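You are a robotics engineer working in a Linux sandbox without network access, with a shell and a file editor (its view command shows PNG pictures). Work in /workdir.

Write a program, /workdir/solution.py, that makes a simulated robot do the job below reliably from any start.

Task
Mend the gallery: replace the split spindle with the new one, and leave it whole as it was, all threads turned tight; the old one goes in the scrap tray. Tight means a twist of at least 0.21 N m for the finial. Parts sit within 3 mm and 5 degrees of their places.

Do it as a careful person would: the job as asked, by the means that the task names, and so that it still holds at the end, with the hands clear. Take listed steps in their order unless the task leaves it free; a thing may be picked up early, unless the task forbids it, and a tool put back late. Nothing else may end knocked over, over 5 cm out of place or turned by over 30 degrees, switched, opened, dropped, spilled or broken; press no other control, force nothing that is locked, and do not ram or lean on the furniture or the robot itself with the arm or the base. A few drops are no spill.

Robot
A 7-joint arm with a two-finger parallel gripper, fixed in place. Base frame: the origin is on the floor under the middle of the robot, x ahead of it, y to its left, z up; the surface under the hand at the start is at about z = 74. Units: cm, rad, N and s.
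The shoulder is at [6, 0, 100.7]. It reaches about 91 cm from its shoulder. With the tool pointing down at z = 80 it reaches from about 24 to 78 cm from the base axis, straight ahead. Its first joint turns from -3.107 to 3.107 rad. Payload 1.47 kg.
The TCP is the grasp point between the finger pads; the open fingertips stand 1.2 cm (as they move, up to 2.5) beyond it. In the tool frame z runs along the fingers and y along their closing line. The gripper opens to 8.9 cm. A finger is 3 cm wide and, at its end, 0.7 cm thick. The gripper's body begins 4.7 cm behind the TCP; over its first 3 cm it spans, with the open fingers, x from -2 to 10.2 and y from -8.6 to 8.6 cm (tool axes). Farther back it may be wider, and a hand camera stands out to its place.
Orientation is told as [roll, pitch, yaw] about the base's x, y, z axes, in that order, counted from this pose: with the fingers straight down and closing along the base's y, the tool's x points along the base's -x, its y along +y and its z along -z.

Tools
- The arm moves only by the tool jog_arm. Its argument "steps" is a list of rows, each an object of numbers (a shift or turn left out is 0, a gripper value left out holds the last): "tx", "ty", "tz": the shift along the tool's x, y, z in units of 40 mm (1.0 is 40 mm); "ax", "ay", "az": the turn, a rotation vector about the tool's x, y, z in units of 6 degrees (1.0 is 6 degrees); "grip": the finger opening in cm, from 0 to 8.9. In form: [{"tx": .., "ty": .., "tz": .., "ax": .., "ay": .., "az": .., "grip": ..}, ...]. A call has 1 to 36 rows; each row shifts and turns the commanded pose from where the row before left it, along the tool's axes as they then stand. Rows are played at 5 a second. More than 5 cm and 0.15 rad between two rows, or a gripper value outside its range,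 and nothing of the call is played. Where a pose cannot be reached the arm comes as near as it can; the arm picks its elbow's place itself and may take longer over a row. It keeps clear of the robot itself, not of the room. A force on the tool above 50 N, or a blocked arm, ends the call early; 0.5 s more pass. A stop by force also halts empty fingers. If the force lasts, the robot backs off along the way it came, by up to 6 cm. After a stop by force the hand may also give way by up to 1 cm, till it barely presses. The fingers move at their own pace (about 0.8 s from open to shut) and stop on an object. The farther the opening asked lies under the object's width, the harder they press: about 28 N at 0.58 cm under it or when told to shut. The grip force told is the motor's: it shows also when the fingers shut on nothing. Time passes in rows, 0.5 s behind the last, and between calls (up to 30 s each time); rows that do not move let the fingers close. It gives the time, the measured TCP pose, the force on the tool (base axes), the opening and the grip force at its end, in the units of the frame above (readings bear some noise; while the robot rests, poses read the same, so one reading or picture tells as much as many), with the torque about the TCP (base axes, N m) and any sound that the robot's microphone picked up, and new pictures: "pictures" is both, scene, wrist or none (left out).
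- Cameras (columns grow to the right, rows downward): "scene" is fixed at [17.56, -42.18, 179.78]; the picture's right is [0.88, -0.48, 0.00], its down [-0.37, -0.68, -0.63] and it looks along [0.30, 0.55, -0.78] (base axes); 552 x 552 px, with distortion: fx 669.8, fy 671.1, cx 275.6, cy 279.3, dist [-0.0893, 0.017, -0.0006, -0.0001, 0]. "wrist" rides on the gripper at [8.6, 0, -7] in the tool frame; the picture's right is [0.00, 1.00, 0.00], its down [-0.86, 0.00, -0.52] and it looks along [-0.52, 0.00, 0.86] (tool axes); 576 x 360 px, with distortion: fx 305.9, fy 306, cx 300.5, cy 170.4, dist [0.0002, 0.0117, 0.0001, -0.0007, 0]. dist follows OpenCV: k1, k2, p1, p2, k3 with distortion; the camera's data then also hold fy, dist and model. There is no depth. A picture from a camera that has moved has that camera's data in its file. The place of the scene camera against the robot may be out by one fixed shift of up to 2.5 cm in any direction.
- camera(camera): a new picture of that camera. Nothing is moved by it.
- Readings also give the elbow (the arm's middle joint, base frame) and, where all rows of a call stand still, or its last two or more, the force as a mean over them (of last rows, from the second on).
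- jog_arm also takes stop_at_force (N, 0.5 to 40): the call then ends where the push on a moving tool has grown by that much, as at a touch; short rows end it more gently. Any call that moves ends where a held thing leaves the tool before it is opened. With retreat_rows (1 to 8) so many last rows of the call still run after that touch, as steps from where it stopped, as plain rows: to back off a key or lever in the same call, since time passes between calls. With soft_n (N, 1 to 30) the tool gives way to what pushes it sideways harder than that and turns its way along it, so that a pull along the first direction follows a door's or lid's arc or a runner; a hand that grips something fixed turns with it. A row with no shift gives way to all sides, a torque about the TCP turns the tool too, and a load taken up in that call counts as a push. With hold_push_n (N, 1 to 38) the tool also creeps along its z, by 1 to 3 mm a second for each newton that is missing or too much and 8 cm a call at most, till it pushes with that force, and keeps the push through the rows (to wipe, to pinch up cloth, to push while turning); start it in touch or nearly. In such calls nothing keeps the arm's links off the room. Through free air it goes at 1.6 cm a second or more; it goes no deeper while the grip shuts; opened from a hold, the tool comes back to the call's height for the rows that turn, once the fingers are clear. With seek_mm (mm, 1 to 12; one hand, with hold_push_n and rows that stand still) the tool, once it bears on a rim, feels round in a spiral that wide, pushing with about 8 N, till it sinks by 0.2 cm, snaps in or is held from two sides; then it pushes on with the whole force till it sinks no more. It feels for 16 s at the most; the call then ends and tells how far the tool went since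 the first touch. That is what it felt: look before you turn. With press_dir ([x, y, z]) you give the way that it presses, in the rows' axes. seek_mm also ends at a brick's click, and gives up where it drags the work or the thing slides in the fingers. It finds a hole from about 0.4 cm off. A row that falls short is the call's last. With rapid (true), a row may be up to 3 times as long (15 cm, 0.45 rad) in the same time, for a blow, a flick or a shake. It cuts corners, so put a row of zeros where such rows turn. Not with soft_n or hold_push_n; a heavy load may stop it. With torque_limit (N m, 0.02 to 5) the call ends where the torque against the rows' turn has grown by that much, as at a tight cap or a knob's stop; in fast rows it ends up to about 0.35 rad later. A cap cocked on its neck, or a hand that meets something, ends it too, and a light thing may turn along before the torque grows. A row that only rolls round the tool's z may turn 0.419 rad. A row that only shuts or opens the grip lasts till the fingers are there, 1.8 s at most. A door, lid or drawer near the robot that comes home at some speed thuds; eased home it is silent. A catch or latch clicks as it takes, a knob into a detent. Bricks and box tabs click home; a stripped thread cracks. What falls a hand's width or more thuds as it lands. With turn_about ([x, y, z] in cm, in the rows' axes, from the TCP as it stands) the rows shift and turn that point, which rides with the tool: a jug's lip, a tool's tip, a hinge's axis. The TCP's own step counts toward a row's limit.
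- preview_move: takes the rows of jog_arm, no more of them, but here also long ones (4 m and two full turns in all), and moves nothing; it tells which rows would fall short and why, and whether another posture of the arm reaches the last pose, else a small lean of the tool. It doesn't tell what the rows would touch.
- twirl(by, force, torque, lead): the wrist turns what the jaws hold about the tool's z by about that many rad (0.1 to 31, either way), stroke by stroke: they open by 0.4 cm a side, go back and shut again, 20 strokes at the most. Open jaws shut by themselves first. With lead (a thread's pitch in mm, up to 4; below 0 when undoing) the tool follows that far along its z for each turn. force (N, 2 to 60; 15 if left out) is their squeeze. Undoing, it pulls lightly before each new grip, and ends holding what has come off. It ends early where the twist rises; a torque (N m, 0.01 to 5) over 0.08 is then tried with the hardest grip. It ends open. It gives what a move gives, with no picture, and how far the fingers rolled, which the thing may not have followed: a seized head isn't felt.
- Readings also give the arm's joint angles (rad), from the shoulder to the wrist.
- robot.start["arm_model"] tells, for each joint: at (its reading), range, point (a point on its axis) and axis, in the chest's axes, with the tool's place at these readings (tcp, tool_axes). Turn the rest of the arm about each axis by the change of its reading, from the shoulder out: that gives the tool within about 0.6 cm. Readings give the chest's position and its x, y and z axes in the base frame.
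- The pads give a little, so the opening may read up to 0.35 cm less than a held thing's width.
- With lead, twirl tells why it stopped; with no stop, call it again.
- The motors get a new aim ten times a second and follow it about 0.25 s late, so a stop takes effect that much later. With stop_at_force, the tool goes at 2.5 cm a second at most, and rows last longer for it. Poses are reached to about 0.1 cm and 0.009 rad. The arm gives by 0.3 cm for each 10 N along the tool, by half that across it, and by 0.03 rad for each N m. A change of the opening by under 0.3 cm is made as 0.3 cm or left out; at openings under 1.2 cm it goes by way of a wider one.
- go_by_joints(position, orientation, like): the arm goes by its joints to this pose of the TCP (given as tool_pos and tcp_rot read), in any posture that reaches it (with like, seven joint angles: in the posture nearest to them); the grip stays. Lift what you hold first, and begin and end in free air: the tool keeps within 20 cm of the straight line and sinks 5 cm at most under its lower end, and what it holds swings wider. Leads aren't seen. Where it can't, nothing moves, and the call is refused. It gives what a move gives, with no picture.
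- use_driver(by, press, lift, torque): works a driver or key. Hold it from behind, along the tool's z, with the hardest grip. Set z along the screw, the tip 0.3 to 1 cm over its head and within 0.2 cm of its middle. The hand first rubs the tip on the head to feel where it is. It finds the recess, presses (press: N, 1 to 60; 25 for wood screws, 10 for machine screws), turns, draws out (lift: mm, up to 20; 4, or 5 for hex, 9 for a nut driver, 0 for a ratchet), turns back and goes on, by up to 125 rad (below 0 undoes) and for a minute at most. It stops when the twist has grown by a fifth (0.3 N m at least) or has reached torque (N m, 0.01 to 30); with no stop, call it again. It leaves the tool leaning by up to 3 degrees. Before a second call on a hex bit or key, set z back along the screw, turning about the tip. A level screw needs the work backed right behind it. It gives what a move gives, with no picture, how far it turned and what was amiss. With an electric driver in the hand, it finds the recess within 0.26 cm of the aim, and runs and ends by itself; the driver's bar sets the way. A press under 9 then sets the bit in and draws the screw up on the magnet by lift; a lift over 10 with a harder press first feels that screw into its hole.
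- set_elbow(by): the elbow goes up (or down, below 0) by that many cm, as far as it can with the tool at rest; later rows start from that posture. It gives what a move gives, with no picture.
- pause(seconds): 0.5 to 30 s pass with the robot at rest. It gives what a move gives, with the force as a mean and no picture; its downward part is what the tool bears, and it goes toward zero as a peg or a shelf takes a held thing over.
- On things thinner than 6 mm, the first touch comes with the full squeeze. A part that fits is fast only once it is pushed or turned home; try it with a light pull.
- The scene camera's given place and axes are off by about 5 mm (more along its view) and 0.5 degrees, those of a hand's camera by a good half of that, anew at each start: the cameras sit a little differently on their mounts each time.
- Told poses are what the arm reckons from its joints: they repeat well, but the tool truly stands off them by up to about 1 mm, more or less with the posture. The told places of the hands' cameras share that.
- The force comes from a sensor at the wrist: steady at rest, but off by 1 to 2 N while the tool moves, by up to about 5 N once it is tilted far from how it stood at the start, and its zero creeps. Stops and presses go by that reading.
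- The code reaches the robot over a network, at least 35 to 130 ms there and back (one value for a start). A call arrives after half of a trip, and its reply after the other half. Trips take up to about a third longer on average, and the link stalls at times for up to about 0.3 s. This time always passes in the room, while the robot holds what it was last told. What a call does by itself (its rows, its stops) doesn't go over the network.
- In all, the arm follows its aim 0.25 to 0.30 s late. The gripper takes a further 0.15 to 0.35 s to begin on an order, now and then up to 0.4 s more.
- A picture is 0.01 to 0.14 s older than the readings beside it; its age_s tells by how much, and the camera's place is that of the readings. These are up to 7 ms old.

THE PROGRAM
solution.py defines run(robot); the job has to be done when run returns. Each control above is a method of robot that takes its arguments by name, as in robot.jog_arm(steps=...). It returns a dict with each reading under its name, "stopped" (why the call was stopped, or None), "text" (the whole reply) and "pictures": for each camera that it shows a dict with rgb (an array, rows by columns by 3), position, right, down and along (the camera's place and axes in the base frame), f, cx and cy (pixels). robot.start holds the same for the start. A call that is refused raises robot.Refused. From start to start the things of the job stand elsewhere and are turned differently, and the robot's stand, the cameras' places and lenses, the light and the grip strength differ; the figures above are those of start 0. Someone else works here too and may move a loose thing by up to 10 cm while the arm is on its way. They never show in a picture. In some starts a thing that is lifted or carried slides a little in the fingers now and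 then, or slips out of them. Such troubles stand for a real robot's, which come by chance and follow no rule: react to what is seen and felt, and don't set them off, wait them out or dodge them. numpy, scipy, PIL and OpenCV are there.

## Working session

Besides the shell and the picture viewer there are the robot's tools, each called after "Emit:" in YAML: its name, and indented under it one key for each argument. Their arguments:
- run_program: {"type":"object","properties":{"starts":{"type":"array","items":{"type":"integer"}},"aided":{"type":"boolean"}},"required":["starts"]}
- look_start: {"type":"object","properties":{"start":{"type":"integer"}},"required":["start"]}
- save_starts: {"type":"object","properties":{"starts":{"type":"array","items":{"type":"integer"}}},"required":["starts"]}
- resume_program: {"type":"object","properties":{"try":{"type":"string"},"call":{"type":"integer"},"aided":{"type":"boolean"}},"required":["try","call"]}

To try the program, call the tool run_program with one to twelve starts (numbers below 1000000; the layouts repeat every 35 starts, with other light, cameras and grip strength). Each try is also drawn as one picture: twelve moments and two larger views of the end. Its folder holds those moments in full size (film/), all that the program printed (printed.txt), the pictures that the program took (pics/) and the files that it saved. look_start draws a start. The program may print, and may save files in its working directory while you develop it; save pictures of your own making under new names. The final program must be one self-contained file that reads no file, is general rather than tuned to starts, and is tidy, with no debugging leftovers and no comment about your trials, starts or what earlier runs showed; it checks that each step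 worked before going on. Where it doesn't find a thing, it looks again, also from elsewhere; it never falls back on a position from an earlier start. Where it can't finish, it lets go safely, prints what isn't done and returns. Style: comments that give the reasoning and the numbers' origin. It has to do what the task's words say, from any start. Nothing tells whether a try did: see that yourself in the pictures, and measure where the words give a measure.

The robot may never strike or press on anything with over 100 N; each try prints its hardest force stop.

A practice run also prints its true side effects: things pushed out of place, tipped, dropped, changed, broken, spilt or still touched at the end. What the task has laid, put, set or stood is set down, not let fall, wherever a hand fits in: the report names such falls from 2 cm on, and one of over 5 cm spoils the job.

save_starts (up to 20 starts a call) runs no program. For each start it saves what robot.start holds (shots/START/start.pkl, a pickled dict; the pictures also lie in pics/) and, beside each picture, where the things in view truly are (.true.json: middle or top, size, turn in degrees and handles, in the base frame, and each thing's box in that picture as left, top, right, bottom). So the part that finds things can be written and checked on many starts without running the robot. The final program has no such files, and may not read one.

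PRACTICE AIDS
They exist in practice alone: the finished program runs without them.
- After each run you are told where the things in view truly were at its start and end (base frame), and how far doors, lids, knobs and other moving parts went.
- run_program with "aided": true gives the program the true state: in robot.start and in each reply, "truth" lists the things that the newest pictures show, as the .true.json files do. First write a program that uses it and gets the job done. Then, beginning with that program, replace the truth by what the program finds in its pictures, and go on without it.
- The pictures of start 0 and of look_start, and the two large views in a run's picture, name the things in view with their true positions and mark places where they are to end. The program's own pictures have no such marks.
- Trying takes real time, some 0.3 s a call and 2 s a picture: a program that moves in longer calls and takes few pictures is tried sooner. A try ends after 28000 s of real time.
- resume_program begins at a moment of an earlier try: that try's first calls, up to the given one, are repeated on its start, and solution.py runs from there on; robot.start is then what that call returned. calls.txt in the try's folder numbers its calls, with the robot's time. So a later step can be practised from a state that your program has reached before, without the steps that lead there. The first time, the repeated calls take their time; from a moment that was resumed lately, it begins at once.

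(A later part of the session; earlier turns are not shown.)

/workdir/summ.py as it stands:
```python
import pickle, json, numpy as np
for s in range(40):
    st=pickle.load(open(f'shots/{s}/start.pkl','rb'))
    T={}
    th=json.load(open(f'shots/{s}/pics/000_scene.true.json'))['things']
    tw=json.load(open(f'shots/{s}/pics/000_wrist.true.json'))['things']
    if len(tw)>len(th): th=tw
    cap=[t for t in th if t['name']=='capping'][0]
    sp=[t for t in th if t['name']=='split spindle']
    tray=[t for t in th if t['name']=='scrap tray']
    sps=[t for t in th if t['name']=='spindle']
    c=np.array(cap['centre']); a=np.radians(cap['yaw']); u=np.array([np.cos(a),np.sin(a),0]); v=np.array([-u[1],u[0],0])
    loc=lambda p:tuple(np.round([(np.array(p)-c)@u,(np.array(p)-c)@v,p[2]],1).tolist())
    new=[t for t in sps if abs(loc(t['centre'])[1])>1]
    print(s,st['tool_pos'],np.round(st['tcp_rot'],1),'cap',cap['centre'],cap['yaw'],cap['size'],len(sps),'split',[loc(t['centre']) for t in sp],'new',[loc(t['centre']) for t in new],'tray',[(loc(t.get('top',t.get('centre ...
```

```bash
cd /workdir; cat dev/src/f_job.py; cat dev/debug.py dev/build.sh dev/summ.py
```

```text
# ---------------------------------------------------------------- the job

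OVER_PLANK = 2.65     # TCP over a plank's underside: the fingertips end 0.2 above that
TIGHT = 0.21          # N m, as the task asks
SWINGS = (0, 0.4, -0.4, 0.8, -0.8, 1.2, -1.2, 1.6, -1.6, 2.1, -2.1, 2.5, -2.5)   # azimuths to try, from outward


# Offsets (along the hand's azimuth, across it) at which to try an insertion, nearest first. A hole takes
# what comes within 0.15 cm; a thing can slide or tip in the fingers only along the azimuth.
AROUND = sorted(((0.17 * (i + j / 2), 0.15 * j) for i in range(-6, 7) for j in (-1, 0, 1)),
                key=lambda offset: np.hypot(offset[0], offset[1] * (1 + 5 * max(abs(offset[0]) - 0.1, 0))))


class Thread:
    """The hand at work on a finial, with a count of the turns that the finial stands off its seat.
    Beyond the reach of an upright hand, a leaning one swings round the stud in shorter strokes."""

    def __init__(self, arm, seat, turns=0.0):
        self.arm, self.seat, self.turns = arm, seat, turns
        self.middle = arm.outward(seat.p)
        for lean, half in ((0, 2.5), (20, 1.1), (24, 1.05), (28, 1.0), (32, 0.8), (36, 0.6)):
            self.lean, self.least, self.most = rad(lean), self.middle - half, self.middle + half
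            # The deeper the grip, the more twist it passes on; the fingertips keep 0.3 over the capping.
            self.depth = TIPS + 1.5 * np.tan(self.lean) - (BALL - 0.3) / np.cos(self.lean)
            if all(arm.reaches(self.hand(azimuth, 0) + rise * UP)
                   for azimuth in (self.least, self.middle, self.most) for rise in (0, 3.5)):
                return
        raise Stuck("a finial is out of the arm's reach")

    def hand(self, azimuth, turns=None):
        rise = PITCH * np.clip(self.turns if turns is None else turns, 0, THREAD_TURNS)
        return hand_at(self.seat @ (0, 0, BALL + rise), azimuth, self.lean, self.depth)

    def swing(self, start, end, step=None, **options):
        """Swing the hand between two azimuths, along the thread if it grips; False if it was stopped."""
        step = step or (0.13 if self.lean else 0.4)   # just under the limits for a row
        rate = (self.arm.opening == 0) / (2 * np.pi)
        azimuths = np.linspace(start, end, max(int(np.ceil(abs(end - start) / step)), 1) + 1)[1:]
        free = self.arm.follow([self.hand(a, self.turns + rate * (a - start)) for a in azimuths], **options)
        self.turns += rate * (self.azimuth - start)
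        return free

    @property
    def azimuth(self):
        return self.middle + wrap(hand_angles(self.arm.aim)[0] - self.middle)

    def regrip(self, azimuth):
        self.arm.grip(FINIAL_WIDTH + 1)
        self.swing(self.azimuth, azimuth)
        self.arm.grip(0)
        if abs(self.arm.gap - FINIAL_WIDTH) > 0.35:
            raise Mishap("the finial is not on its stud")

    def tighten(self):
        """Turn till the pads slip, which they do at about 0.3 N m, and give the twist then measured. It
        swells and falls as they ride over the finial's twelve facets; the finial has borne the peak."""
        turns = self.turns
        for shift in (0.17, 0.34):
            self.regrip(self.most - shift)
            self.swing(self.azimuth, self.most - 1.0, 0.1)
        self.arm.grip(FINIAL_WIDTH + 1)
        self.swing(self.azimuth, self.most)
        zero = np.mean([self.arm.rest()[1][2] for _ in range(3)])
        self.arm.grip(0)
        twists = [0, 0]
        while sorted(twists)[-2] < 0.28 and self.azimuth > self.most - 1.1:   # two facets
            self.swing(self.azimuth, self.azimuth - 0.025)
            twists.append(self.arm.reading["moment"][2] - zero)
        self.turns = turns - 0.4
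        self.twists = twists
        return sorted(twists)[-2]


class Job(Worker):

    # -- finding the gallery

    def first_views(self):
        """The start's pictures, then views from high up all round."""
        yield from (View(picture, np.zeros(6)) for picture in self.robot.start["pictures"].values())
        for azimuth in (0, 0.6, -0.6, 1.2, -1.2):
            self.arm.move(hand_at(self.arm.shoulder * [1, 1, 0] + 48 * heading(azimuth) + 114 * UP,
                                  azimuth, LOOK_DOWN))
            yield self.picture()

    def gallery_guesses(self, view, centre, radius):
        capping = Rest((34.8, 4.0, FINIAL_SEAT), np.pi)
        for _, pose in likely_places(view, DARK_WOOD, capping, centre, radius, count=2):
            away = pose.R[:, 1] @ heading(self.arm.outward(pose.p)) > 0
            yield pose if away else pose @ Pose(R=turn(UP * np.pi))

    def find_gallery(self):
        bench = self.bench
        for first in self.first_views():
            for guess in self.gallery_guesses(first, np.array([30.0, 0, 74.0]), 90):   # the table is at about 74
                view = self.look_at(guess @ (0, -5, 0), 44, guess.yaw + np.pi / 2)
                for pose in self.gallery_guesses(view, guess.p, 35):
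                    pose = fit([(view, bench.assembly())], pose, ANY_HEIGHT, WOOD, reach=1.5)
                    if (view.agreement(bench.assembly(), pose, WOOD) or 0) > 0.5:
                        bench.set_gallery(pose)
                        bench.chart(view)
                        return view
        raise Stuck("the gallery is not to be seen")

    def survey(self):
        """Measure the gallery from several sides. The same fit finds how the wrist camera really sits
        on the hand, as its error turns with the hand while the gallery stays put."""
        bench = self.bench
        self.arm.unwind()
        views = [self.find_gallery()]
        for place, span, facing, lean in (((24, -4, 0), 38, 1, LOOK_DOWN), ((-22, -2, 0), 38, 1, rad(38)),
                                          ((0, -1, 9), 24, 1, LOOK_DOWN), ((6, 0, 9), 24, 2, 0),
                                          ((-6, 0, 9), 24, 0, 0)):
            views.append(self.look_at(bench.gallery @ place, span, bench.gallery.yaw + facing * np.pi / 2, lean))
        sights = [(view, bench.assembly()) for view in views]
        bench.set_gallery(fit(sights, bench.gallery, ANY_HEIGHT, WOOD, calibrate=True))
        if np.median([view.agreement(pieces, bench.gallery, WOOD) or 0 for view, pieces in sights]) < 0.75:
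            raise Stuck("the gallery does not look as expected")
        # Pictures from above give the height to some 0.5 cm only, so it is felt on the capping.
        touch = hand_at(bench.gallery @ (0, 0, FINIAL_SEAT), self.plank_azimuth, beyond=TIPS)
        self.go(touch + 2 * UP, 0)
        height = self.sink(touch, 2, past=1.2)
        if not self.arm.reading["stopped"]:
            raise Stuck("the gallery is not where it was seen")
        self.arm.move(touch + 2 * UP)
        self.note("felt", height, bench.gallery.p[2] + height)
        bench.set_gallery(fit(sights, bench.gallery + height * UP, ON_TABLE, WOOD, calibrate=True))
        self.note("gallery", sights)
        for thing in (bench.tray, bench.block):
            if not any([self.spot(view, thing, bench.gallery.p, 55) for view in views[:3]]):
                self.find(thing)

    @property
    def plank_azimuth(self):
        """Along the gallery, the way that is nearer to outward."""
        gallery = self.bench.gallery
        return gallery.yaw + np.pi * (gallery.R[:, 0] @ heading(self.arm.outward(gallery.p)) < 0)

    # -- parking

    def park(self):
        """Set the held thing down on bare table in front of the gallery, leaving room for those to come."""
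        bench, thing = self.bench, self.held
        # Wished place and margin. The planks lie in two lanes with finger room between them; the
        # finials, which could roll, keep well away from the table's edge.
        wishes = {bench.rail: ((6, -10.5, 0), (1.5, 3)), bench.capping: ((6, -18, 0), (1.5, 3)),
                  bench.finials[0]: ((29, -11, 0), (4, 5.5)), bench.finials[1]: ((-17, -11, 0), (4, 5.5))}
        booked, hand = [], None
        for other, (wish, margin) in wishes.items():
            if other is not thing and other not in bench.fitted:
                continue
            places = bench.free_places(other, margin, booked)
            places = bench.gallery @ places[np.argsort(np.linalg.norm((places - wish) * [1, 1.5, 1], axis=1))]
            if other is not thing:
                booked += [(other, Pose(place, bench.gallery.R)) for place in places[:1]]
                continue
            hands = (self.hand_for(place, azimuth) for place in places[:150] for azimuth in (
                [self.arm.outward(place) + swing for swing in SWINGS] if thing in bench.finials
                else [self.plank_azimuth]))
            hand = next((hand for hand in hands if self.fits([hand + 0.1 * UP, self.over(hand)], thing.width + 2)), None)
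            break
        if hand is None:
            raise Stuck(f"there is no room to put the {thing.name} down")
        self.go(self.over(hand))
        if self.lower(hand) > 1.5:
            self.arm.move(self.over(hand))
            raise Mishap(f"something lies where the {thing.name} was to be put down")
        rests = self.arm.pose @ self.hold
        self.let_go(Pose(np.r_[rests.p[:2], bench.gallery.p[2]], turn(UP * rests.yaw)))

    # -- putting a thing into its place

    def insert(self, point, azimuth, depth, force, search):
        """Lower the held thing till its foot is at point, over a pin or into a hole that it meets depth
        higher. As it may have slid in the fingers, the rim's height is felt first, 0.8 cm to the side;
        that also levels a plank. Where it then lands on the rim, it is tried at the next offset."""
        arm, goal = self.arm, self.hand_for(point, azimuth)
        along, aside = heading(azimuth), heading(azimuth + np.pi / 2)
        rim = goal + depth * UP + 0.8 * aside
        self.go(self.over(rim, 2.5))
        self.note("arrived")
        slid = self.sink(rim, force, past=1.5)
        self.note("sounded", slid)
        if arm.reading["stopped"]:
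            goal, above = goal + slid * UP, (depth + 0.4) * UP
            arm.move(goal + above + 0.8 * aside, step=0.5)
            for x, y in search:
                place = goal + x * along + y * aside
                arm.settle(place + above)
                height = self.sink(place, force)
                if 0.2 < height < depth - 0.25:   # in, but rubbing on one side
                    self.note("rubs", height)
                    height = self.sink(place, force + 5)
                self.note("insert", height, x, y)
                if height < 0.3:
                    return
                arm.move(place + above, step=0.5)
        arm.move(self.over(rim, 2.5))
        raise Mishap(f"the {self.held.name} does not go into its place")

    # -- finials

    def unscrew(self, finial):
        arm, thread = self.arm, Thread(self.arm, self.bench.seat(finial))
        self.take(finial, lambda: [thread.hand(thread.least)])
        while thread.turns < 2 * THREAD_TURNS:
            thread.swing(thread.least, thread.most)
            self.note("undo", thread.turns)
            if thread.turns > THREAD_TURNS + 0.2 and self.lift(1.8, 5):
                return
            thread.regrip(thread.least)
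        self.let_go(finial.pose)
        raise Stuck("a finial does not come off its stud")

    def screw_on(self, finial):
        arm, bench = self.arm, self.bench
        thread = Thread(arm, bench.seat(finial), THREAD_TURNS)

        def grasps():
            ball = finial.pose @ (0, 0, BALL)
            return (hand_at(ball, arm.outward(ball) + swing, thread.lean, thread.depth) for swing in SWINGS)

        self.take(finial, grasps)
        self.lift(1.5)
        rise = THREAD_TURNS * PITCH
        self.insert(thread.seat.p + rise * UP, thread.most, STUD_TOP - FINIAL_SEAT - rise, 3, AROUND)
        bench.fitted.add(finial)
        finial.pose = thread.seat
        while thread.turns > -3:
            thread.regrip(thread.most)   # the first lets it find the stud's middle by itself
            free = thread.swing(thread.most, thread.least, torque_limit=0.15)
            self.note("screw", thread.turns, free)
            if thread.turns < 0.3 and not (free and thread.turns > -0.05):
                twist = thread.tighten()
                self.note("twist", twist, np.round(thread.twists, 2).tolist())
                if twist > TIGHT + 0.02:   # the reading's noise
                    return self.let_go(thread.seat)
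        self.let_go(thread.seat)
        raise Stuck("a finial does not get tight")

    # -- planks

    def take_plank(self, plank):
        def grasps():
            yaw = plank.pose.yaw
            azimuths = sorted((yaw, yaw + np.pi), key=lambda a: abs(wrap(a - self.plank_azimuth)))
            return [hand_at(plank.pose.p + OVER_PLANK * UP, azimuth) for azimuth in azimuths]

        self.take(plank, grasps)

    def lift_off(self, plank):
        self.take_plank(plank)
        self.lift(STUD_TOP + 0.8 - self.bench.seats[plank].p[2])

    def put_on(self, plank):
        bench = self.bench
        self.take_plank(plank)
        self.lift(1.5)
        self.insert(bench.seat(plank).p, self.plank_azimuth, STUD_TOP - bench.seats[plank].p[2], 6, AROUND[:3])
        bench.fitted.add(plank)
        self.let_go(bench.seat(plank))

    # -- spindles

    def pick_out_split(self):
        """The split spindle is the weathered, grey one."""
        bench = self.bench
        view = self.look_at(bench.gallery @ (0, -1, 5), 26, bench.gallery.yaw + np.pi / 2, rad(15))
        axis = [[(0, 0, z) for z in np.linspace(3, 7, 12)]]
        greys = [view.at(view.mask(GREY), spindle.pose @ axis).mean() for spindle in bench.spindles]
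        self.note("greys", greys)
        if max(greys) < 0.4:
            raise Mishap("no spindle looks split")
        self.old = old = bench.spindles[int(np.argmax(greys))]
        old.name, old.colour, old.width, old.rests = "split spindle", GREY, 1.56, bench.spare.rests
        bench.seats[bench.spare] = bench.seats[old]

    def scrap(self):
        arm, bench, old = self.arm, self.bench, self.old
        self.find(bench.tray)
        across_row = bench.gallery.yaw + np.pi / 2
        self.take(old, lambda: (hand_at(old.pose @ (0, 0, COLLAR), across_row, rad(lean))
                                for lean in (-14, -7, 0, 10, 20)))
        self.lift(2.6)
        points = self.hold @ np.vstack(old.pieces)
        hands = []
        for lean in sorted(rad([-14, 0, 30, 38, 46]), key=lambda lean: abs(np.cos(lean - self.held_lean()))):
            for azimuth in bench.tray.pose.yaw + rad([90, -90, 0, 180]):
                R = hand_axes(azimuth, lean)
                load = points @ R.T
                middle = np.r_[(load.min(0) + load.max(0))[:2] / 2, load[:, 2].min()]
                hands.append(Pose(bench.tray.pose @ (0, 0, TRAY_FLOOR) - middle, R))
        hand = next((hand for hand in hands if self.fits([hand + 0.4 * UP, self.over(hand)], 3.2, old)), None)
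        if hand is None:
            raise Stuck("the hand cannot get into the scrap tray")
        self.go(self.over(hand))
        self.note("arrived")
        self.lower(hand)
        self.let_go(None)

    def fit_spare(self):
        arm, bench, spare = self.arm, self.bench, self.bench.spare

        def grasps():
            collar = spare.pose @ (0, 0, COLLAR)
            return (hand_at(collar, arm.outward(collar) + swing, rad(lean))
                    for lean in range(0, 60, 3) for swing in SWINGS[:5])

        self.take(spare, grasps, bench.block)
        self.lift(2.6)
        bench.spare_in_block = False
        seat = bench.seat(spare)
        azimuths = bench.gallery.yaw + np.pi / 2 + np.array(SWINGS[:5]) / 2
        azimuth = next((a for a in azimuths if self.fits([self.hand_for(seat.p, a)], 3.2, spare)), azimuths[0])
        self.insert(seat.p, azimuth, 1.6, 3, AROUND)
        bench.fitted.add(spare)
        self.let_go(seat)

    def note(self, *words):
        pass

    def remove(self, thing):
        if thing in self.bench.fitted:
            (self.unscrew if thing in self.bench.finials else self.lift_off)(thing)
        if self.held:
            self.park()
        else:
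            self.find(thing)

    def attempt(self, step, *things):
        for _ in range(3):
            try:
                return step(*things)
            except Mishap as mishap:
                self.note("mishap", mishap)
                if self.held and self.held.pieces is SPINDLE:
                    raise
                if self.held:
                    self.park()
        raise Stuck("no")

    def do(self):
        bench = self.bench
        self.survey()
        for thing in (*bench.finials, bench.capping, bench.rail):
            self.attempt(self.remove, thing)
        self.attempt(self.pick_out_split)
        self.attempt(self.scrap)
        self.attempt(self.fit_spare)
        for plank in (bench.rail, bench.capping):
            self.attempt(self.put_on, plank)
        for finial in bench.finials:
            self.attempt(self.screw_on, finial)
        self.look_at(bench.gallery @ (0, -2, 5), 34, bench.gallery.yaw + np.pi / 2, rad(45))


def run(robot):
    Job(robot).do()


# ================= development logging only =================
import pickle, traceback, time as _time
np.set_printoptions(precision=2, suppress=True, linewidth=200)
_LOG = open('log.txt', 'w')
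def _log(*a, show=False):
    s = ' '.join(f'{x:.3f}' if isinstance(x, float) else str(x) for x in a)
    _LOG.write(s + '\n'); _LOG.flush()
    if show: print(s)
class _Spy:
    def __init__(s, robot):
        s.rb = robot; s.start = robot.start; s.Refused = robot.Refused; s.job = None; s.n = 0; s.k = 0
        s.truth = robot.start.get('truth', []); s.t = 0; s.last = None; s.seen = {}
    def __getattr__(s, name):
        f = getattr(s.rb, name)
        def call(**k):
            r = f(**k); s.n += 1; s.truth = r.get('truth', []); j = s.job
            if 't' in r:
                s.t = r['t']
                extra = [l[:200] for l in r['text'].split('\n') if l.split(':')[0] not in ('t','tool_pos','tcp_rot','ft_force','moment','finger_gap','grip_force','joint angles','elbow','chest position','chest axes','pictures','mean force') and not l.startswith('joints allow')]
                _log(f'  #{s.n}', name, len(k.get('steps', [])), {a: b for a, b in k.items() if a not in ('steps', 'pictures', 'position', 'orientation', 'like')} or '', r['t'], r['tool_pos'], 'F', r['ft_force'], 'M', r['moment'], 'gap', r['finger_gap'], r['grip_force'], 'q', np.round(r['joint angles'], 1).tolist(), extra or '')
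                if extra and not any('changed by as much' in e or 'torque grew' in e for e in extra): _log('TEXT', s.n, r['t'], extra, show=True)
                s.watch(Pose(r['tool_pos'], Rotation.from_euler('xyz', r['tcp_rot']).as_matrix() @ FINGERS_DOWN))
            if name == 'camera':
                tag = '_'.join(x.name for x in traceback.extract_stack()[:-1] if x.name not in ('run', 'do', 'picture', 'call', 'wrapped', '<module>', 'look_at', '<lambda>', 'main', 'attempt', '_run_module_as_main', '_run_code', 'run_path', '_run_module_code'))[-40:]
                pickle.dump(dict(tag=tag, n=s.n, pic=r['pictures'][k['camera']], truth=s.truth, mount=j.mount.copy(), tool=(j.arm.pose.p, j.arm.pose.R), gap=j.arm.gap,
                                 held=j.held and j.held.name, hold=j.held and (j.hold.p, j.hold.R), things=[(t.name, t.pose and (t.pose.p, t.pose.R)) for t in j.bench.things]), open(f'v{s.k:03d}_{tag}.pkl', 'wb'))
                _log(f'  #{s.n} picture v{s.k:03d}_{tag}'); s.k += 1
                s.watch(j.arm.pose)
            return r
        return call
    def near(s, name, p):
        names = {'new spindle': 'spindle'}
        c = [t for t in s.truth if t['name'] == names.get(name, name) and 'centre' in t]
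        return min(c, key=lambda t: distance(t['centre'], p)) if c else None
    def watch(s, tool):
        j = s.job
        if j.held:
            mid = np.vstack(j.held.pieces); mid = (mid.min(0) + mid.max(0)) / 2
            t = s.near(j.held.name, tool @ (j.hold @ mid))
            if t:
                e = tool.inv() @ t['centre'] - j.hold @ mid; tilt = np.degrees(np.arccos(np.clip((tool @ j.hold).R[2, 2], -1, 1)))
                now = np.r_[e, (t['tilt'] - tilt) / 12]
                if s.last is None or abs(now - s.last).max() > 0.2:
                    _log('HAND', s.n, s.t, j.held.name, 'off', e, 'tilt', t['tilt'], round(tilt), show=False); s.last = now
        else: s.last = None
        for t in s.truth:
            if t['name'] in ('spindle block', 'scrap tray') and 'centre' in t:
                old = s.seen.get(t['name'])
                if old and distance(old, t['centre']) > 0.4: _log('MOVED', s.n, s.t, t['name'], old, t['centre'], t['yaw'], show=True)
                s.seen[t['name']] = t['centre']
def _wrap(cls, name, after=None):
    f = getattr(cls, name)
    def wrapped(self, *a, **k):
        _log('>', name, *[x.name for x in a if isinstance(x, Thing)], self.robot.n, self.robot.t)
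        r = f(self, *a, **k)
        if after: after(self, r, *a, **k)
        return r
    setattr(cls, name, wrapped)
def _spotted(self, ok, view, thing, *a, **k):
    if not ok: return _log('SPOT', thing.name, 'not seen')
    mid = np.vstack(thing.pieces); mid = thing.pose @ ((mid.min(0) + mid.max(0)) / 2); t = self.robot.near(thing.name, mid)
    e = mid - t['centre'] if t else np.zeros(3)
    _log('SPOT', thing.name, mid, 'err', e if t else None, 'yaw', round(np.degrees(thing.pose.yaw), 1), t and (t['yaw'], t['tilt']), 'agree', view.agreement(thing.pieces, thing.pose, thing.colour, self.bench.known(thing)), show=bool(abs(e[:2]).max() > 0.6))
def _note(self, *words):
    if words[0] == 'gallery':
        g = self.bench.gallery
        return _log('GALLERY', g.p, round(np.degrees(g.yaw), 2), 'mount', self.mount[:3], np.degrees(self.mount[3:]), np.array([v.agreement(p, g, WOOD) or 0 for v, p in words[1]]))
    t = self.held and self.robot.near(self.held.name, self.arm.pose.p)
    _log('NOTE', *words, t and (t['centre'], t['yaw'], t['tilt']))
    if words[0] in ('arrived',): self.picture()
    if words[0] == 'mishap':
        _log('MISHAP', self.robot.n, self.robot.t, words[1], self.arm.pose.p, show=True); self.picture(); self.robot.camera(camera='scene')
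        _log('TRUTH', [(t['name'], t['centre'], t['yaw'], t['tilt']) for t in self.robot.truth if t['name'] in ('finial', 'capping', 'top rail', 'spindle', 'split spindle')])
    if words[0] == 'insert' and not -0.3 < words[1] < 0.2: _log('INSERT', self.held.name, *words[1:])
Job.note = _note
_wrap(Worker, 'spot', _spotted)
_wrap(Worker, 'lift')
for _n in ('unscrew', 'park', 'lift_off', 'scrap', 'fit_spare', 'put_on', 'screw_on', 'insert'): _wrap(Job, _n)
for _n in ('take', 'find', 'let_go'): _wrap(Worker, _n)
_init = Worker.__init__
def _init2(self, robot):
    _init(self, robot); robot.job = self
Worker.__init__ = _init2
_run = run
def run(robot):
    spy = _Spy(robot)
    try: _run(spy)
    except Exception as e:
        _log(traceback.format_exc()); print('FAILED', spy.n, spy.t, repr(e), [x.name for x in traceback.extract_tb(e.__traceback__)][-5:])
        try: spy.camera(camera='wrist'); spy.camera(camera='scene')
        except Exception: pass
    print('cpu', round(_time.process_time()))
#!/bin/bash
# build.sh [debug]: joins the parts into /workdir/solution.py
cd /workdir/dev
cat src/*.py > /workdir/solution.py
for f in "$@"; do cat $f.py >> /workdir/solution.py; done
python3 -c "import ast;ast.parse(open('/workdir/solution.py').read())" && wc -l /workdir/solution.py
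import sys,re,glob,os
for d in sorted(glob.glob(f'/workdir/runs/{sys.argv[1]}_start*'),key=lambda s:int(s.split('start')[1])):
    L=open(d+'/log.txt').read().split('\n'); out=[]; step=''; base=None; last=''
    for l in L:
        w=l.split(); m=[float(x) for x in re.findall(r'-?\d+\.?\d*',l)]
        if l.startswith('> ') and w[1] in('unscrew','lift_off','scrap','fit_spare','put_on','screw_on'): step=w[1]; ins=0
        if l.startswith('  #'): last=l
        if l.startswith('NOTE felt'): out.append(f'felt {m[1]:.2f}')
        if l.startswith('GALLERY'): out.append(f'G {m[0]} {m[1]} {m[3]}')
        if l.startswith('NOTE sounded'): out.append(f'{step[:3]}:s{m[0]:.2f}')
        if l.startswith('NOTE insert'): out.append(f'{m[0]:.2f}')
        if l.startswith('NOTE rubs'): out.append(f'r{m[0]:.2f}')
        if l.startswith('NOTE screw') and 'False' in l: out.append(f'stop@{m[0]:.2f}/{m[4]:.0f}')
        if l.startswith('NOTE twist'): out.append(f'T{m[0]:.2f}/n{len(m)-8}/{m[-2]:.0f}')
        if l.startswith('NOTE gripped'): base=None
        if l.startswith('HAND'):
            v=m[2:]
            if base is not None and 'jog_arm' in last and int(last.split()[2])>3 and 'torque' not in last and 'stop_at' not in last.replace("'stop_at_force': 7",'').replace("'stop_at_force': 5",''): out.append(f'\n    [HAND {step} #{m[0]:.0f} {w[3]} {v[0]:.2f} {v[1]:.2f} {v[2]:.2f} tilt {v[3]:.0f}/{v[4]:.0f}]')
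            base=v
        if l.startswith(('MISHAP','MOVED','TEXT','FAILED')): out.append('\n    '+l[:170])
    print(d.split('_')[-1],' '.join(out))
```

```bash
cd /workdir/runs; ls | tail -30; d=022_start20; grep -n "sounded\|NOTE insert\|HAND\|MISHAP\|TRUTH\|arrived\|gripped" $d/log.txt | sed -n '1,200p' | awk 'NR>18' | head -70 | cut -c1-200
```

```text
015_start1
015_start10
015_start11
015_start12
015_start13
015_start23
015_start3
015_start4
015_start5
015_start6
015_start7
015_start8
016_start12
017_start12
018_start12
019_start12
020_start12
021_start3
022_start10
022_start11
022_start13
022_start14
022_start15
022_start16
022_start18
022_start19
022_start20
022_start21
022_start5
022_start6
306:NOTE sounded 0.090 ([62.4, -25.7, 85.7], -135.0, 0)
314:NOTE insert -0.100 0.000 0.000 ([62.9, -26.3, 82.0], -135.0, 0)
339:NOTE gripped ([46.1, -17.6, 74.6], -135.0, 0)
342:HAND 234 439.300 capping off [ 0.13  0.1  -0.07] tilt 0 0
345:NOTE arrived ([62.4, -25.6, 88.0], -135.0, 0)
349:NOTE sounded 0.090 ([62.4, -25.6, 85.7], -135.0, 0)
357:NOTE insert -0.080 0.000 0.000 ([62.9, -26.2, 83.2], -135.0, 0)
393:NOTE gripped ([42.2, -36.8, 76.0], -161.0, 0)
396:HAND 268 488.100 finial off [ 0.1  -0.07 -0.07] tilt 0 0
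399:NOTE arrived ([51.5, -37.0, 89.4], -12.0, 1)
403:NOTE sounded 0.100 ([51.5, -37.0, 87.0], -12.0, 1)
411:NOTE insert -0.110 0.000 0.000 ([52.3, -36.8, 86.3], -11.0, 0)
423:HAND 288 524.100 finial off [-0.12  0.07 -0.03] tilt 0 0
455:HAND 313 580.800 finial off [0.02 0.05 0.17] tilt 0 0
496:NOTE gripped ([66.4, -5.6, 76.0], -138.0, 0)
499:HAND 345 622.500 finial off [ 0.04 -0.07 -0.03] tilt 0 0
502:NOTE arrived ([72.9, -16.2, 89.4], -5.0, 1)
506:NOTE sounded 0.080 ([72.9, -16.1, 87.0], -5.0, 1)
514:NOTE insert 0.550 0.000 0.000 ([73.5, -15.6, 87.0], -5.0, 1)
523:NOTE insert 0.610 -0.170 0.000 ([73.6, -15.8, 87.1], -5.0, 0)
532:NOTE insert 0.600 0.170 0.000 ([73.4, -15.5, 87.1], -4.0, 1)
541:NOTE insert 0.610 -0.085 0.150 ([73.4, -15.8, 87.1], -4.0, 0)
550:NOTE insert 0.550 -0.085 -0.150 ([73.6, -15.6, 87.0], -4.0, 0)
559:NOTE insert 0.610 0.085 0.150 ([73.3, -15.7, 87.0], -4.0, 0)
568:NOTE insert 0.620 0.085 -0.150 ([73.6, -15.4, 87.1], -4.0, 1)
577:NOTE insert 0.600 -0.340 0.000 ([73.7, -15.9, 87.0], -4.0, 1)
586:NOTE insert 0.590 0.340 0.000 ([73.3, -15.3, 87.1], -4.0, 0)
595:NOTE insert 0.580 -0.255 0.150 ([73.6, -15.9, 87.0], -4.0, 0)
604:NOTE insert 0.580 -0.255 -0.150 ([73.8, -15.7, 87.0], -3.0, 1)
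613:NOTE insert 0.580 0.255 0.150 ([73.2, -15.5, 87.1], -4.0, 1)
622:NOTE insert 0.590 0.255 -0.150 ([73.5, -15.4, 87.1], -3.0, 1)
631:NOTE insert 0.560 -0.510 0.000 ([73.8, -16.0, 87.0], -4.0, 1)
640:NOTE insert 0.580 0.510 0.000 ([73.2, -15.3, 87.1], -4.0, 1)
649:NOTE insert 0.560 -0.425 0.150 ([73.7, -16.1, 87.0], -3.0, 1)
658:NOTE insert 0.560 -0.425 -0.150 ([73.9, -15.8, 87.0], -3.0, 1)
667:NOTE insert 0.580 0.425 0.150 ([73.1, -15.4, 87.1], -3.0, 1)
676:NOTE insert 0.560 0.425 -0.150 ([73.3, -15.2, 87.1], -3.0, 1)
685:NOTE insert 0.560 -0.680 0.000 ([74.0, -16.1, 87.0], -3.0, 1)
694:NOTE insert 0.560 0.680 0.000 ([73.1, -15.1, 87.1], -3.0, 1)
703:NOTE insert 0.550 -0.595 0.150 ([73.8, -16.2, 87.0], -3.0, 1)
712:NOTE insert 0.540 -0.595 -0.150 ([73.9, -16.0, 87.0], -2.0, 1)
721:NOTE insert 0.560 0.595 0.150 ([73.0, -15.2, 87.1], -2.0, 1)
730:NOTE insert 0.550 0.595 -0.150 ([73.3, -15.1, 87.1], -3.0, 2)
739:NOTE insert 0.510 -0.850 0.000 ([74.0, -16.3, 87.0], -2.0, 2)
748:NOTE insert 0.570 0.850 0.000 ([73.0, -14.9, 87.1], -2.0, 2)
757:NOTE insert 0.500 -0.765 0.150 ([73.9, -16.4, 87.0], -2.0, 2)
763:HAND 549 841.600 finial off [ 0.02  0.06 -0.23] tilt 2 0
767:NOTE insert 0.500 -0.765 -0.150 ([74.2, -16.1, 87.0], -2.0, 2)
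776:NOTE insert 0.540 0.765 0.150 ([72.9, -15.2, 87.1], -2.0, 2)
785:NOTE insert 0.560 0.765 -0.150 ([73.1, -15.0, 87.1], -2.0, 2)
794:NOTE insert 0.480 -1.020 0.000 ([74.2, -16.3, 87.0], -2.0, 2)
803:NOTE insert 0.530 1.020 0.000 ([72.9, -14.9, 87.1], -2.0, 1)
812:NOTE insert 0.480 -0.935 0.150 ([74.0, -16.5, 87.0], -1.0, 2)
821:NOTE insert 0.480 -0.935 -0.150 ([74.3, -16.2, 87.0], -1.0, 3)
830:NOTE insert 0.570 0.935 0.150 ([72.8, -15.0, 87.1], -1.0, 3)
839:NOTE insert 0.560 0.935 -0.150 ([73.1, -14.7, 87.1], -1.0, 2)
848:NOTE insert 0.460 -1.105 -0.150 ([74.3, -16.4, 87.0], -1.0, 3)
857:NOTE insert 0.570 1.105 0.150 ([72.7, -14.8, 87.1], -1.0, 2)
862:MISHAP 624 922.300 the finial does not go into its place [ 72.79 -16.15  90.04]
866:TRUTH [('spindle', [70.0, -19.1, 78.5], -135.0, 0), ('spindle', [66.5, -22.6, 78.5], -135.0, 0), ('spindle', [62.9, -26.2, 78.5], -135.0, 0), ('spindle', [59.4, -29.7, 78.5], 173.0, 0), ('spindle'
895:NOTE gripped ([66.6, -5.6, 76.0], -136.0, 0)
898:HAND 647 955.400 finial off [ 0.04  0.01 -0.08] tilt 0 0
901:NOTE arrived ([72.9, -16.1, 89.5], -2.0, 1)
905:NOTE sounded 0.070 ([72.9, -16.1, 87.0], -2.0, 1)
913:NOTE insert 0.580 0.000 0.000 ([73.5, -15.7, 87.0], -2.0, 0)
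922:NOTE insert 0.640 -0.170 0.000 ([73.7, -15.8, 87.1], -2.0, 0)
931:NOTE insert -0.060 0.170 0.000 ([73.5, -15.6, 86.3], -1.0, 0)
```

```bash
cd /workdir/runs; d=022_start6; grep -n "" $d/log.txt | awk -F: '$1>0' | sed -n '/> put_on top rail/,/MISHAP 245/p' | cut -c1-230 | head -90
```

```text
276:> put_on top rail 191 367.800
277:> take top rail 191 367.800
278:> find top rail 191 367.800
279:  #192 jog_arm 7  370.000 [39.35, 30.04, 90.12] F [-0.2, -0.6, 0.0] M [0.1, -0.02, 0.04] gap 8.880 0.100 q [-0.4, -0.5, 1.3, 2.6, 0.1, 0.4, 0.8] 
280:  #193 jog_arm 3  371.200 [39.38, 30.04, 90.13] F [-0.3, -0.6, 0.0] M [0.1, -0.02, 0.04] gap 8.880 0.100 q [-0.4, -0.5, 1.3, 2.6, 0.1, 0.4, 0.8] 
281:  #194 picture v012_put_on_take_plank_take_find_look_down_on
282:> spot top rail 194 371.200
283:SPOT top rail [42.92 30.03 74.6 ] err [0.02 0.03 0.  ] yaw -89.900 (-90.0, 0) agree 1.000
284:  #195 jog_arm 18  375.500 [42.94, 29.98, 82.09] F [-0.3, -0.3, 0.3] M [0.04, -0.04, 0.0] gap 4.800 0.100 q [0.0, 0.3, 0.6, 2.2, -0.3, 0.7, -0.7] 
285:  #196 jog_arm 3  376.700 [42.94, 29.98, 82.11] F [-0.2, -0.1, 0.2] M [0.02, -0.03, -0.01] gap 4.800 0.000 q [0.0, 0.3, 0.6, 2.2, -0.3, 0.7, -0.7] 
286:  #197 picture v013_put_on_take_plank_take
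287:> spot top rail 197 376.700
288:SPOT top rail [42.91 30.55 74.6 ] err [0.01 0.55 0.  ] yaw -89.800 (-90.0, 0) agree 1.000
289:> find top rail 197 376.700
290:  #198 jog_arm 18  381.000 [39.3, 30.48, 90.14] F [-0.1, -0.4, 0.1] M [0.07, 0.0, 0.03] gap 8.880 0.000 q [-0.4, -0.5, 1.3, 2.6, 0.0, 0.4, 0.9] 
291:  #199 jog_arm 3  382.200 [39.3, 30.49, 90.15] F [-0.2, -0.4, 0.0] M [0.08, -0.03, 0.03] gap 8.880 0.000 q [-0.4, -0.5, 1.3, 2.6, 0.0, 0.4, 0.9] 
292:  #200 picture v014_put_on_take_plank_take_find_look_down_on
293:> spot top rail 200 382.200
294:SPOT top rail [42.9  30.04 74.6 ] err [0.   0.04 0.  ] yaw -89.900 (-90.0, 0) agree 1.000
295:  #201 jog_arm 18  386.400 [42.95, 30.06, 82.09] F [0.1, -0.4, 0.5] M [0.06, 0.01, 0.0] gap 4.800 0.100 q [0.1, 0.3, 0.6, 2.2, -0.2, 0.7, -0.7] 
296:  #202 jog_arm 3  387.600 [42.95, 30.05, 82.12] F [0.0, -0.5, 0.4] M [0.08, -0.01, 0.0] gap 4.800 0.000 q [0.1, 0.3, 0.6, 2.2, -0.2, 0.7, -0.7] 
297:  #203 picture v015_put_on_take_plank_take
298:> spot top rail 203 387.600
299:SPOT top rail [42.9  30.61 74.6 ] err [-0.    0.61  0.  ] yaw -89.800 (-90.0, 0) agree 1.000
300:> find top rail 203 387.600
301:  #204 jog_arm 18  391.900 [39.31, 30.53, 90.16] F [-0.4, -0.6, -0.1] M [0.1, -0.04, 0.04] gap 8.880 0.100 q [-0.4, -0.4, 1.3, 2.6, -0.0, 0.4, 0.9] 
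302:  #205 jog_arm 3  393.000 [39.3, 30.54, 90.16] F [-0.2, -0.5, 0.0] M [0.09, -0.01, 0.03] gap 8.880 0.100 q [-0.4, -0.4, 1.3, 2.6, -0.0, 0.4, 0.9] 
303:  #206 picture v016_put_on_take_plank_take_find_look_down_on
304:> spot top rail 206 393.000
305:SPOT top rail [42.9  30.04 74.6 ] err [-0.    0.04  0.  ] yaw -89.800 (-90.0, 0) agree 1.000
306:  #207 jog_arm 18  397.300 [42.91, 30.02, 82.12] F [0.1, -0.6, 0.5] M [0.09, 0.02, 0.0] gap 4.770 0.000 q [0.1, 0.3, 0.6, 2.2, -0.2, 0.7, -0.7] 
307:  #208 jog_arm 3  398.400 [42.92, 30.0, 82.14] F [0.1, -0.7, 0.4] M [0.11, 0.01, -0.01] gap 4.770 0.000 q [0.1, 0.3, 0.6, 2.2, -0.2, 0.7, -0.7] 
308:  #209 picture v017_put_on_take_plank_take
309:> spot top rail 209 398.400
310:SPOT top rail [42.9 30.5 74.6] err [-0.   0.5  0. ] yaw -89.800 (-90.0, 0) agree 1.000
311:  #210 jog_arm 1  399.300 [42.9, 30.06, 79.66] F [0.1, -0.6, 0.2] M [0.09, 0.01, -0.01] gap 4.770 0.200 q [0.1, 0.3, 0.6, 2.2, -0.3, 0.7, -0.7] 
312:  #211 jog_arm 3  400.400 [42.9, 30.01, 79.68] F [0.0, -0.4, 0.2] M [0.06, 0.0, 0.0] gap 4.770 0.000 q [0.1, 0.3, 0.6, 2.2, -0.3, 0.7, -0.7] 
313:  #212 jog_arm 1  401.200 [42.92, 30.01, 79.57] F [-0.2, -0.6, 0.1] M [0.1, -0.02, 0.02] gap 4.770 0.200 q [0.1, 0.3, 0.6, 2.2, -0.3, 0.7, -0.7] 
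314:  #213 jog_arm 3  402.400 [42.92, 30.01, 79.56] F [-0.1, -1.0, 0.1] M [0.15, -0.02, 0.0] gap 4.770 0.000 q [0.1, 0.3, 0.6, 2.2, -0.3, 0.7, -0.7] 
315:  #214 jog_arm 1  403.100 [42.92, 30.02, 79.68] F [0.1, -0.9, 0.1] M [0.14, 0.02, -0.01] gap 4.770 0.100 q [0.1, 0.3, 0.6, 2.2, -0.3, 0.7, -0.7] 
316:  #215 jog_arm 7 {'stop_at_force': 5} 405.100 [42.92, 30.07, 76.7] F [0.3, -0.4, 0.3] M [0.08, 0.04, -0.01] gap 4.770 0.000 q [0.2, 0.4, 0.5, 2.2, -0.4, 0.6, -0.6] 
317:  #216 jog_arm 3  406.200 [42.91, 30.07, 76.7] F [0.2, -0.4, 0.2] M [0.06, 0.03, -0.01] gap 4.770 0.100 q [0.2, 0.4, 0.5, 2.2, -0.4, 0.6, -0.6] 
318:  #217 jog_arm 1  407.900 [42.91, 30.06, 76.7] F [0.1, -0.3, 0.3] M [0.07, 0.01, -0.01] gap 3.000 27.800 q [0.2, 0.4, 0.5, 2.2, -0.4, 0.6, -0.6] 
319:NOTE gripped ([42.9, 30.0, 74.6], -90.0, 0)
320:> lift 217 407.900
321:  #218 jog_arm 4 {'stop_at_force': 7} 409.200 [42.87, 30.04, 78.17] F [-0.3, 0.1, -1.0] M [-0.01, -0.04, -0.01] gap 3.000 27.800 q [0.1, 0.4, 0.5, 2.2, -0.3, 0.6, -0.7] 
322:HAND 218 409.200 top rail off [-0.01 -0.07 -0.03] tilt 0 0
323:> insert 218 409.200
324:  #219 jog_arm 12  412.200 [52.24, 36.0, 90.18] F [-0.5, -0.5, -0.5] M [0.07, -0.06, 0.0] gap 3.000 27.800 q [0.2, 0.5, 0.6, 1.6, -0.3, 1.1, -0.7] 
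325:NOTE arrived ([52.2, 36.0, 88.1], -90.0, 0)
326:  #220 jog_arm 3  413.400 [52.22, 35.99, 90.19] F [-0.3, -0.4, -0.6] M [0.06, -0.04, 0.0] gap 3.000 27.600 q [0.2, 0.5, 0.6, 1.6, -0.3, 1.1, -0.7] 
327:  #221 picture v018_put_on_insert__note
328:  #222 jog_arm 21 {'stop_at_force': 6} 417.300 [52.23, 36.04, 87.82] F [0.2, -0.7, 0.6] M [0.2, 0.03, -0.01] gap 3.000 27.700 q [0.2, 0.5, 0.5, 1.7, -0.3, 1.0, -0.7] ["stopped in row 16: the force on the tool changed by as muc
329:NOTE sounded 0.120 ([52.2, 36.0, 85.7], -90.0, 0)
330:  #223 jog_arm 1  418.100 [52.21, 36.05, 88.19] F [0.0, -0.4, -0.3] M [0.07, 0.01, 0.0] gap 3.000 27.900 q [0.2, 0.5, 0.5, 1.7, -0.3, 1.0, -0.7] 
331:  #224 jog_arm 1  418.800 [52.97, 36.1, 88.16] F [0.1, -0.2, -0.7] M [0.03, 0.02, -0.01] gap 3.000 27.700 q [0.2, 0.6, 0.5, 1.6, -0.3, 1.1, -0.7] 
332:  #225 jog_arm 3  420.000 [52.97, 36.07, 88.17] F [0.4, -0.2, -0.7] M [0.04, 0.06, -0.01] gap 3.000 27.800 q [0.2, 0.6, 0.5, 1.6, -0.3, 1.1, -0.7] 
333:  #226 jog_arm 1  420.700 [53.04, 35.97, 88.24] F [-0.2, -0.5, -0.3] M [0.07, -0.02, -0.01] gap 3.000 27.800 q [0.2, 0.6, 0.5, 1.6, -0.3, 1.1, -0.7] 
334:  #227 jog_arm 3  421.900 [53.03, 35.98, 88.23] F [-0.1, -0.6, -0.4] M [0.08, -0.03, -0.01] gap 3.000 27.400 q [0.2, 0.6, 0.5, 1.6, -0.3, 1.1, -0.7] 
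335:  #228 jog_arm 1  422.600 [52.9, 36.05, 88.18] F [-0.2, -0.1, -0.7] M [0.03, -0.03, 0.0] gap 3.000 27.900 q [0.2, 0.6, 0.5, 1.6, -0.3, 1.1, -0.7] 
336:  #229 jog_arm 23 {'stop_at_force': 6} 426.000 [52.96, 35.96, 86.03] F [0.7, -0.6, 0.9] M [0.18, 0.01, -0.13] gap 3.000 27.700 q [0.2, 0.6, 0.5, 1.7, -0.3, 1.0, -0.7] ["stopped in row 14: the force on the tool changed by as mu
337:HAND 229 426.000 top rail off [-0.03 -0.06  0.03] tilt 6 0
338:NOTE rubs 1.810 ([52.9, 35.9, 83.9], -90.0, 6)
339:  #230 jog_arm 12 {'stop_at_force': 11} 427.600 [52.96, 35.97, 86.02] F [0.5, -0.7, 0.6] M [0.14, -0.01, -0.16] gap 3.000 27.600 q [0.2, 0.6, 0.5, 1.7, -0.3, 1.0, -0.7] ["stopped in row 5: the force on the tool changed by as m
340:NOTE insert 1.800 0.000 0.000 ([52.9, 35.9, 83.9], -90.0, 6)
341:INSERT top rail 1.800 0.000 0.000
342:  #231 jog_arm 5  429.200 [52.9, 35.97, 88.21] F [0.2, -2.4, -1.0] M [0.02, 0.01, 0.0] gap 3.000 28.500 q [0.2, 0.5, 0.5, 1.6, -0.3, 1.1, -0.7] 
343:  #232 jog_arm 1  430.100 [52.87, 35.91, 88.21] F [0.6, 0.9, -0.7] M [0.08, 0.04, 0.04] gap 3.000 28.200 q [0.2, 0.5, 0.5, 1.6, -0.3, 1.0, -0.7] 
344:  #233 jog_arm 3  431.200 [52.88, 35.91, 88.2] F [0.6, 2.1, -0.1] M [0.07, 0.05, 0.03] gap 3.000 28.400 q [0.2, 0.5, 0.5, 1.6, -0.3, 1.0, -0.7] 
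345:  #234 jog_arm 1  432.000 [52.92, 35.91, 88.21] F [-0.3, 3.0, 0.1] M [0.09, 0.07, -0.09] gap 3.000 28.500 q [0.2, 0.5, 0.5, 1.6, -0.3, 1.1, -0.7] 
346:  #235 jog_arm 3  433.100 [52.93, 35.91, 88.22] F [-0.2, 3.0, 0.0] M [0.09, 0.07, -0.09] gap 3.000 27.800 q [0.2, 0.5, 0.5, 1.6, -0.3, 1.1, -0.7] 
347:  #236 jog_arm 1  434.000 [52.95, 35.91, 88.19] F [0.4, 3.5, -1.6] M [0.31, 0.04, 0.01] gap 3.000 27.700 q [0.2, 0.5, 0.5, 1.6, -0.3, 1.1, -0.7] 
348:  #237 jog_arm 23 {'stop_at_force': 6} 437.500 [53.02, 35.89, 85.99] F [-0.2, 1.8, 0.7] M [0.26, 0.02, 0.04] gap 3.000 28.400 q [0.2, 0.6, 0.5, 1.7, -0.3, 1.0, -0.7] ["stopped in row 15: the force on the tool changed by as muc
349:NOTE rubs 1.770 ([53.0, 35.9, 83.9], -90.0, 7)
350:  #238 jog_arm 12 {'stop_at_force': 11} 439.300 [53.03, 35.89, 85.96] F [0.1, 2.8, 0.8] M [0.07, 0.0, 0.04] gap 3.000 28.300 q [0.2, 0.6, 0.5, 1.7, -0.3, 1.0, -0.7] ["stopped in row 6: the force on the tool changed by as much 
351:NOTE insert 1.740 -0.170 0.000 ([53.0, 35.9, 83.9], -90.0, 7)
352:INSERT top rail 1.740 -0.170 0.000
353:  #239 jog_arm 5  440.800 [52.66, 35.86, 86.67] F [2.8, 8.6, -21.0] M [0.32, -0.12, 0.46] gap 3.000 27.700 q [0.2, 0.6, 0.5, 1.6, -0.3, 1.0, -0.7] 
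354:HAND 239 440.800 top rail off [-0.01 -0.04 -0.03] tilt 9 1
355:  #240 jog_arm 1  441.900 [53.34, 36.03, 89.89] F [-0.1, -0.5, 0.2] M [0.07, -0.01, -0.01] gap 0.000 20.500 q [0.2, 0.5, 0.5, 1.6, -0.3, 1.1, -0.7] ['stopped in row 1: the held thing left the tool; the commanded pose is now th
356:TEXT 240 441.900 ['stopped in row 1: the held thing left the tool; the commanded pose is now the measured one']
357:HAND 240 441.900 top rail off [-0.11 -0.6   3.88] tilt 7 1
358:  #241 jog_arm 3  443.000 [53.32, 36.04, 89.84] F [-0.1, -0.3, 0.2] M [0.05, -0.02, -0.01] gap 0.000 21.200 q [0.2, 0.5, 0.5, 1.6, -0.3, 1.1, -0.7] 
359:  #242 jog_arm 1  443.800 [52.98, 36.19, 88.33] F [0.4, -0.5, 0.4] M [0.07, 0.05, -0.01] gap 0.000 20.500 q [0.2, 0.6, 0.5, 1.6, -0.3, 1.1, -0.7] 
360:HAND 242 443.800 top rail off [-0.26 -0.18  2.33] tilt 7 0
361:  #243 jog_arm 3  444.900 [52.95, 36.19, 88.28] F [0.2, -0.4, 0.3] M [0.06, 0.04, -0.01] gap 0.000 20.400 q [0.2, 0.6, 0.5, 1.6, -0.3, 1.1, -0.7] 
362:  #244 jog_arm 1  445.700 [52.96, 36.18, 88.16] F [0.7, -0.3, 0.3] M [0.05, 0.11, -0.01] gap 0.000 21.100 q [0.2, 0.6, 0.5, 1.6, -0.3, 1.1, -0.7] 
363:  #245 jog_arm 23 {'stop_at_force': 6} 447.900 [52.97, 36.22, 87.2] F [0.0, -0.5, 1.1] M [0.03, 0.02, 0.0] gap 0.000 20.600 q [0.2, 0.6, 0.5, 1.6, -0.3, 1.0, -0.7] ["stopped in row 8: the force on the tool changed by as much a
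364:HAND 245 447.900 top rail off [-0.29 -0.16  1.2 ] tilt 7 0
365:NOTE mishap the top rail slipped out of the fingers None
```

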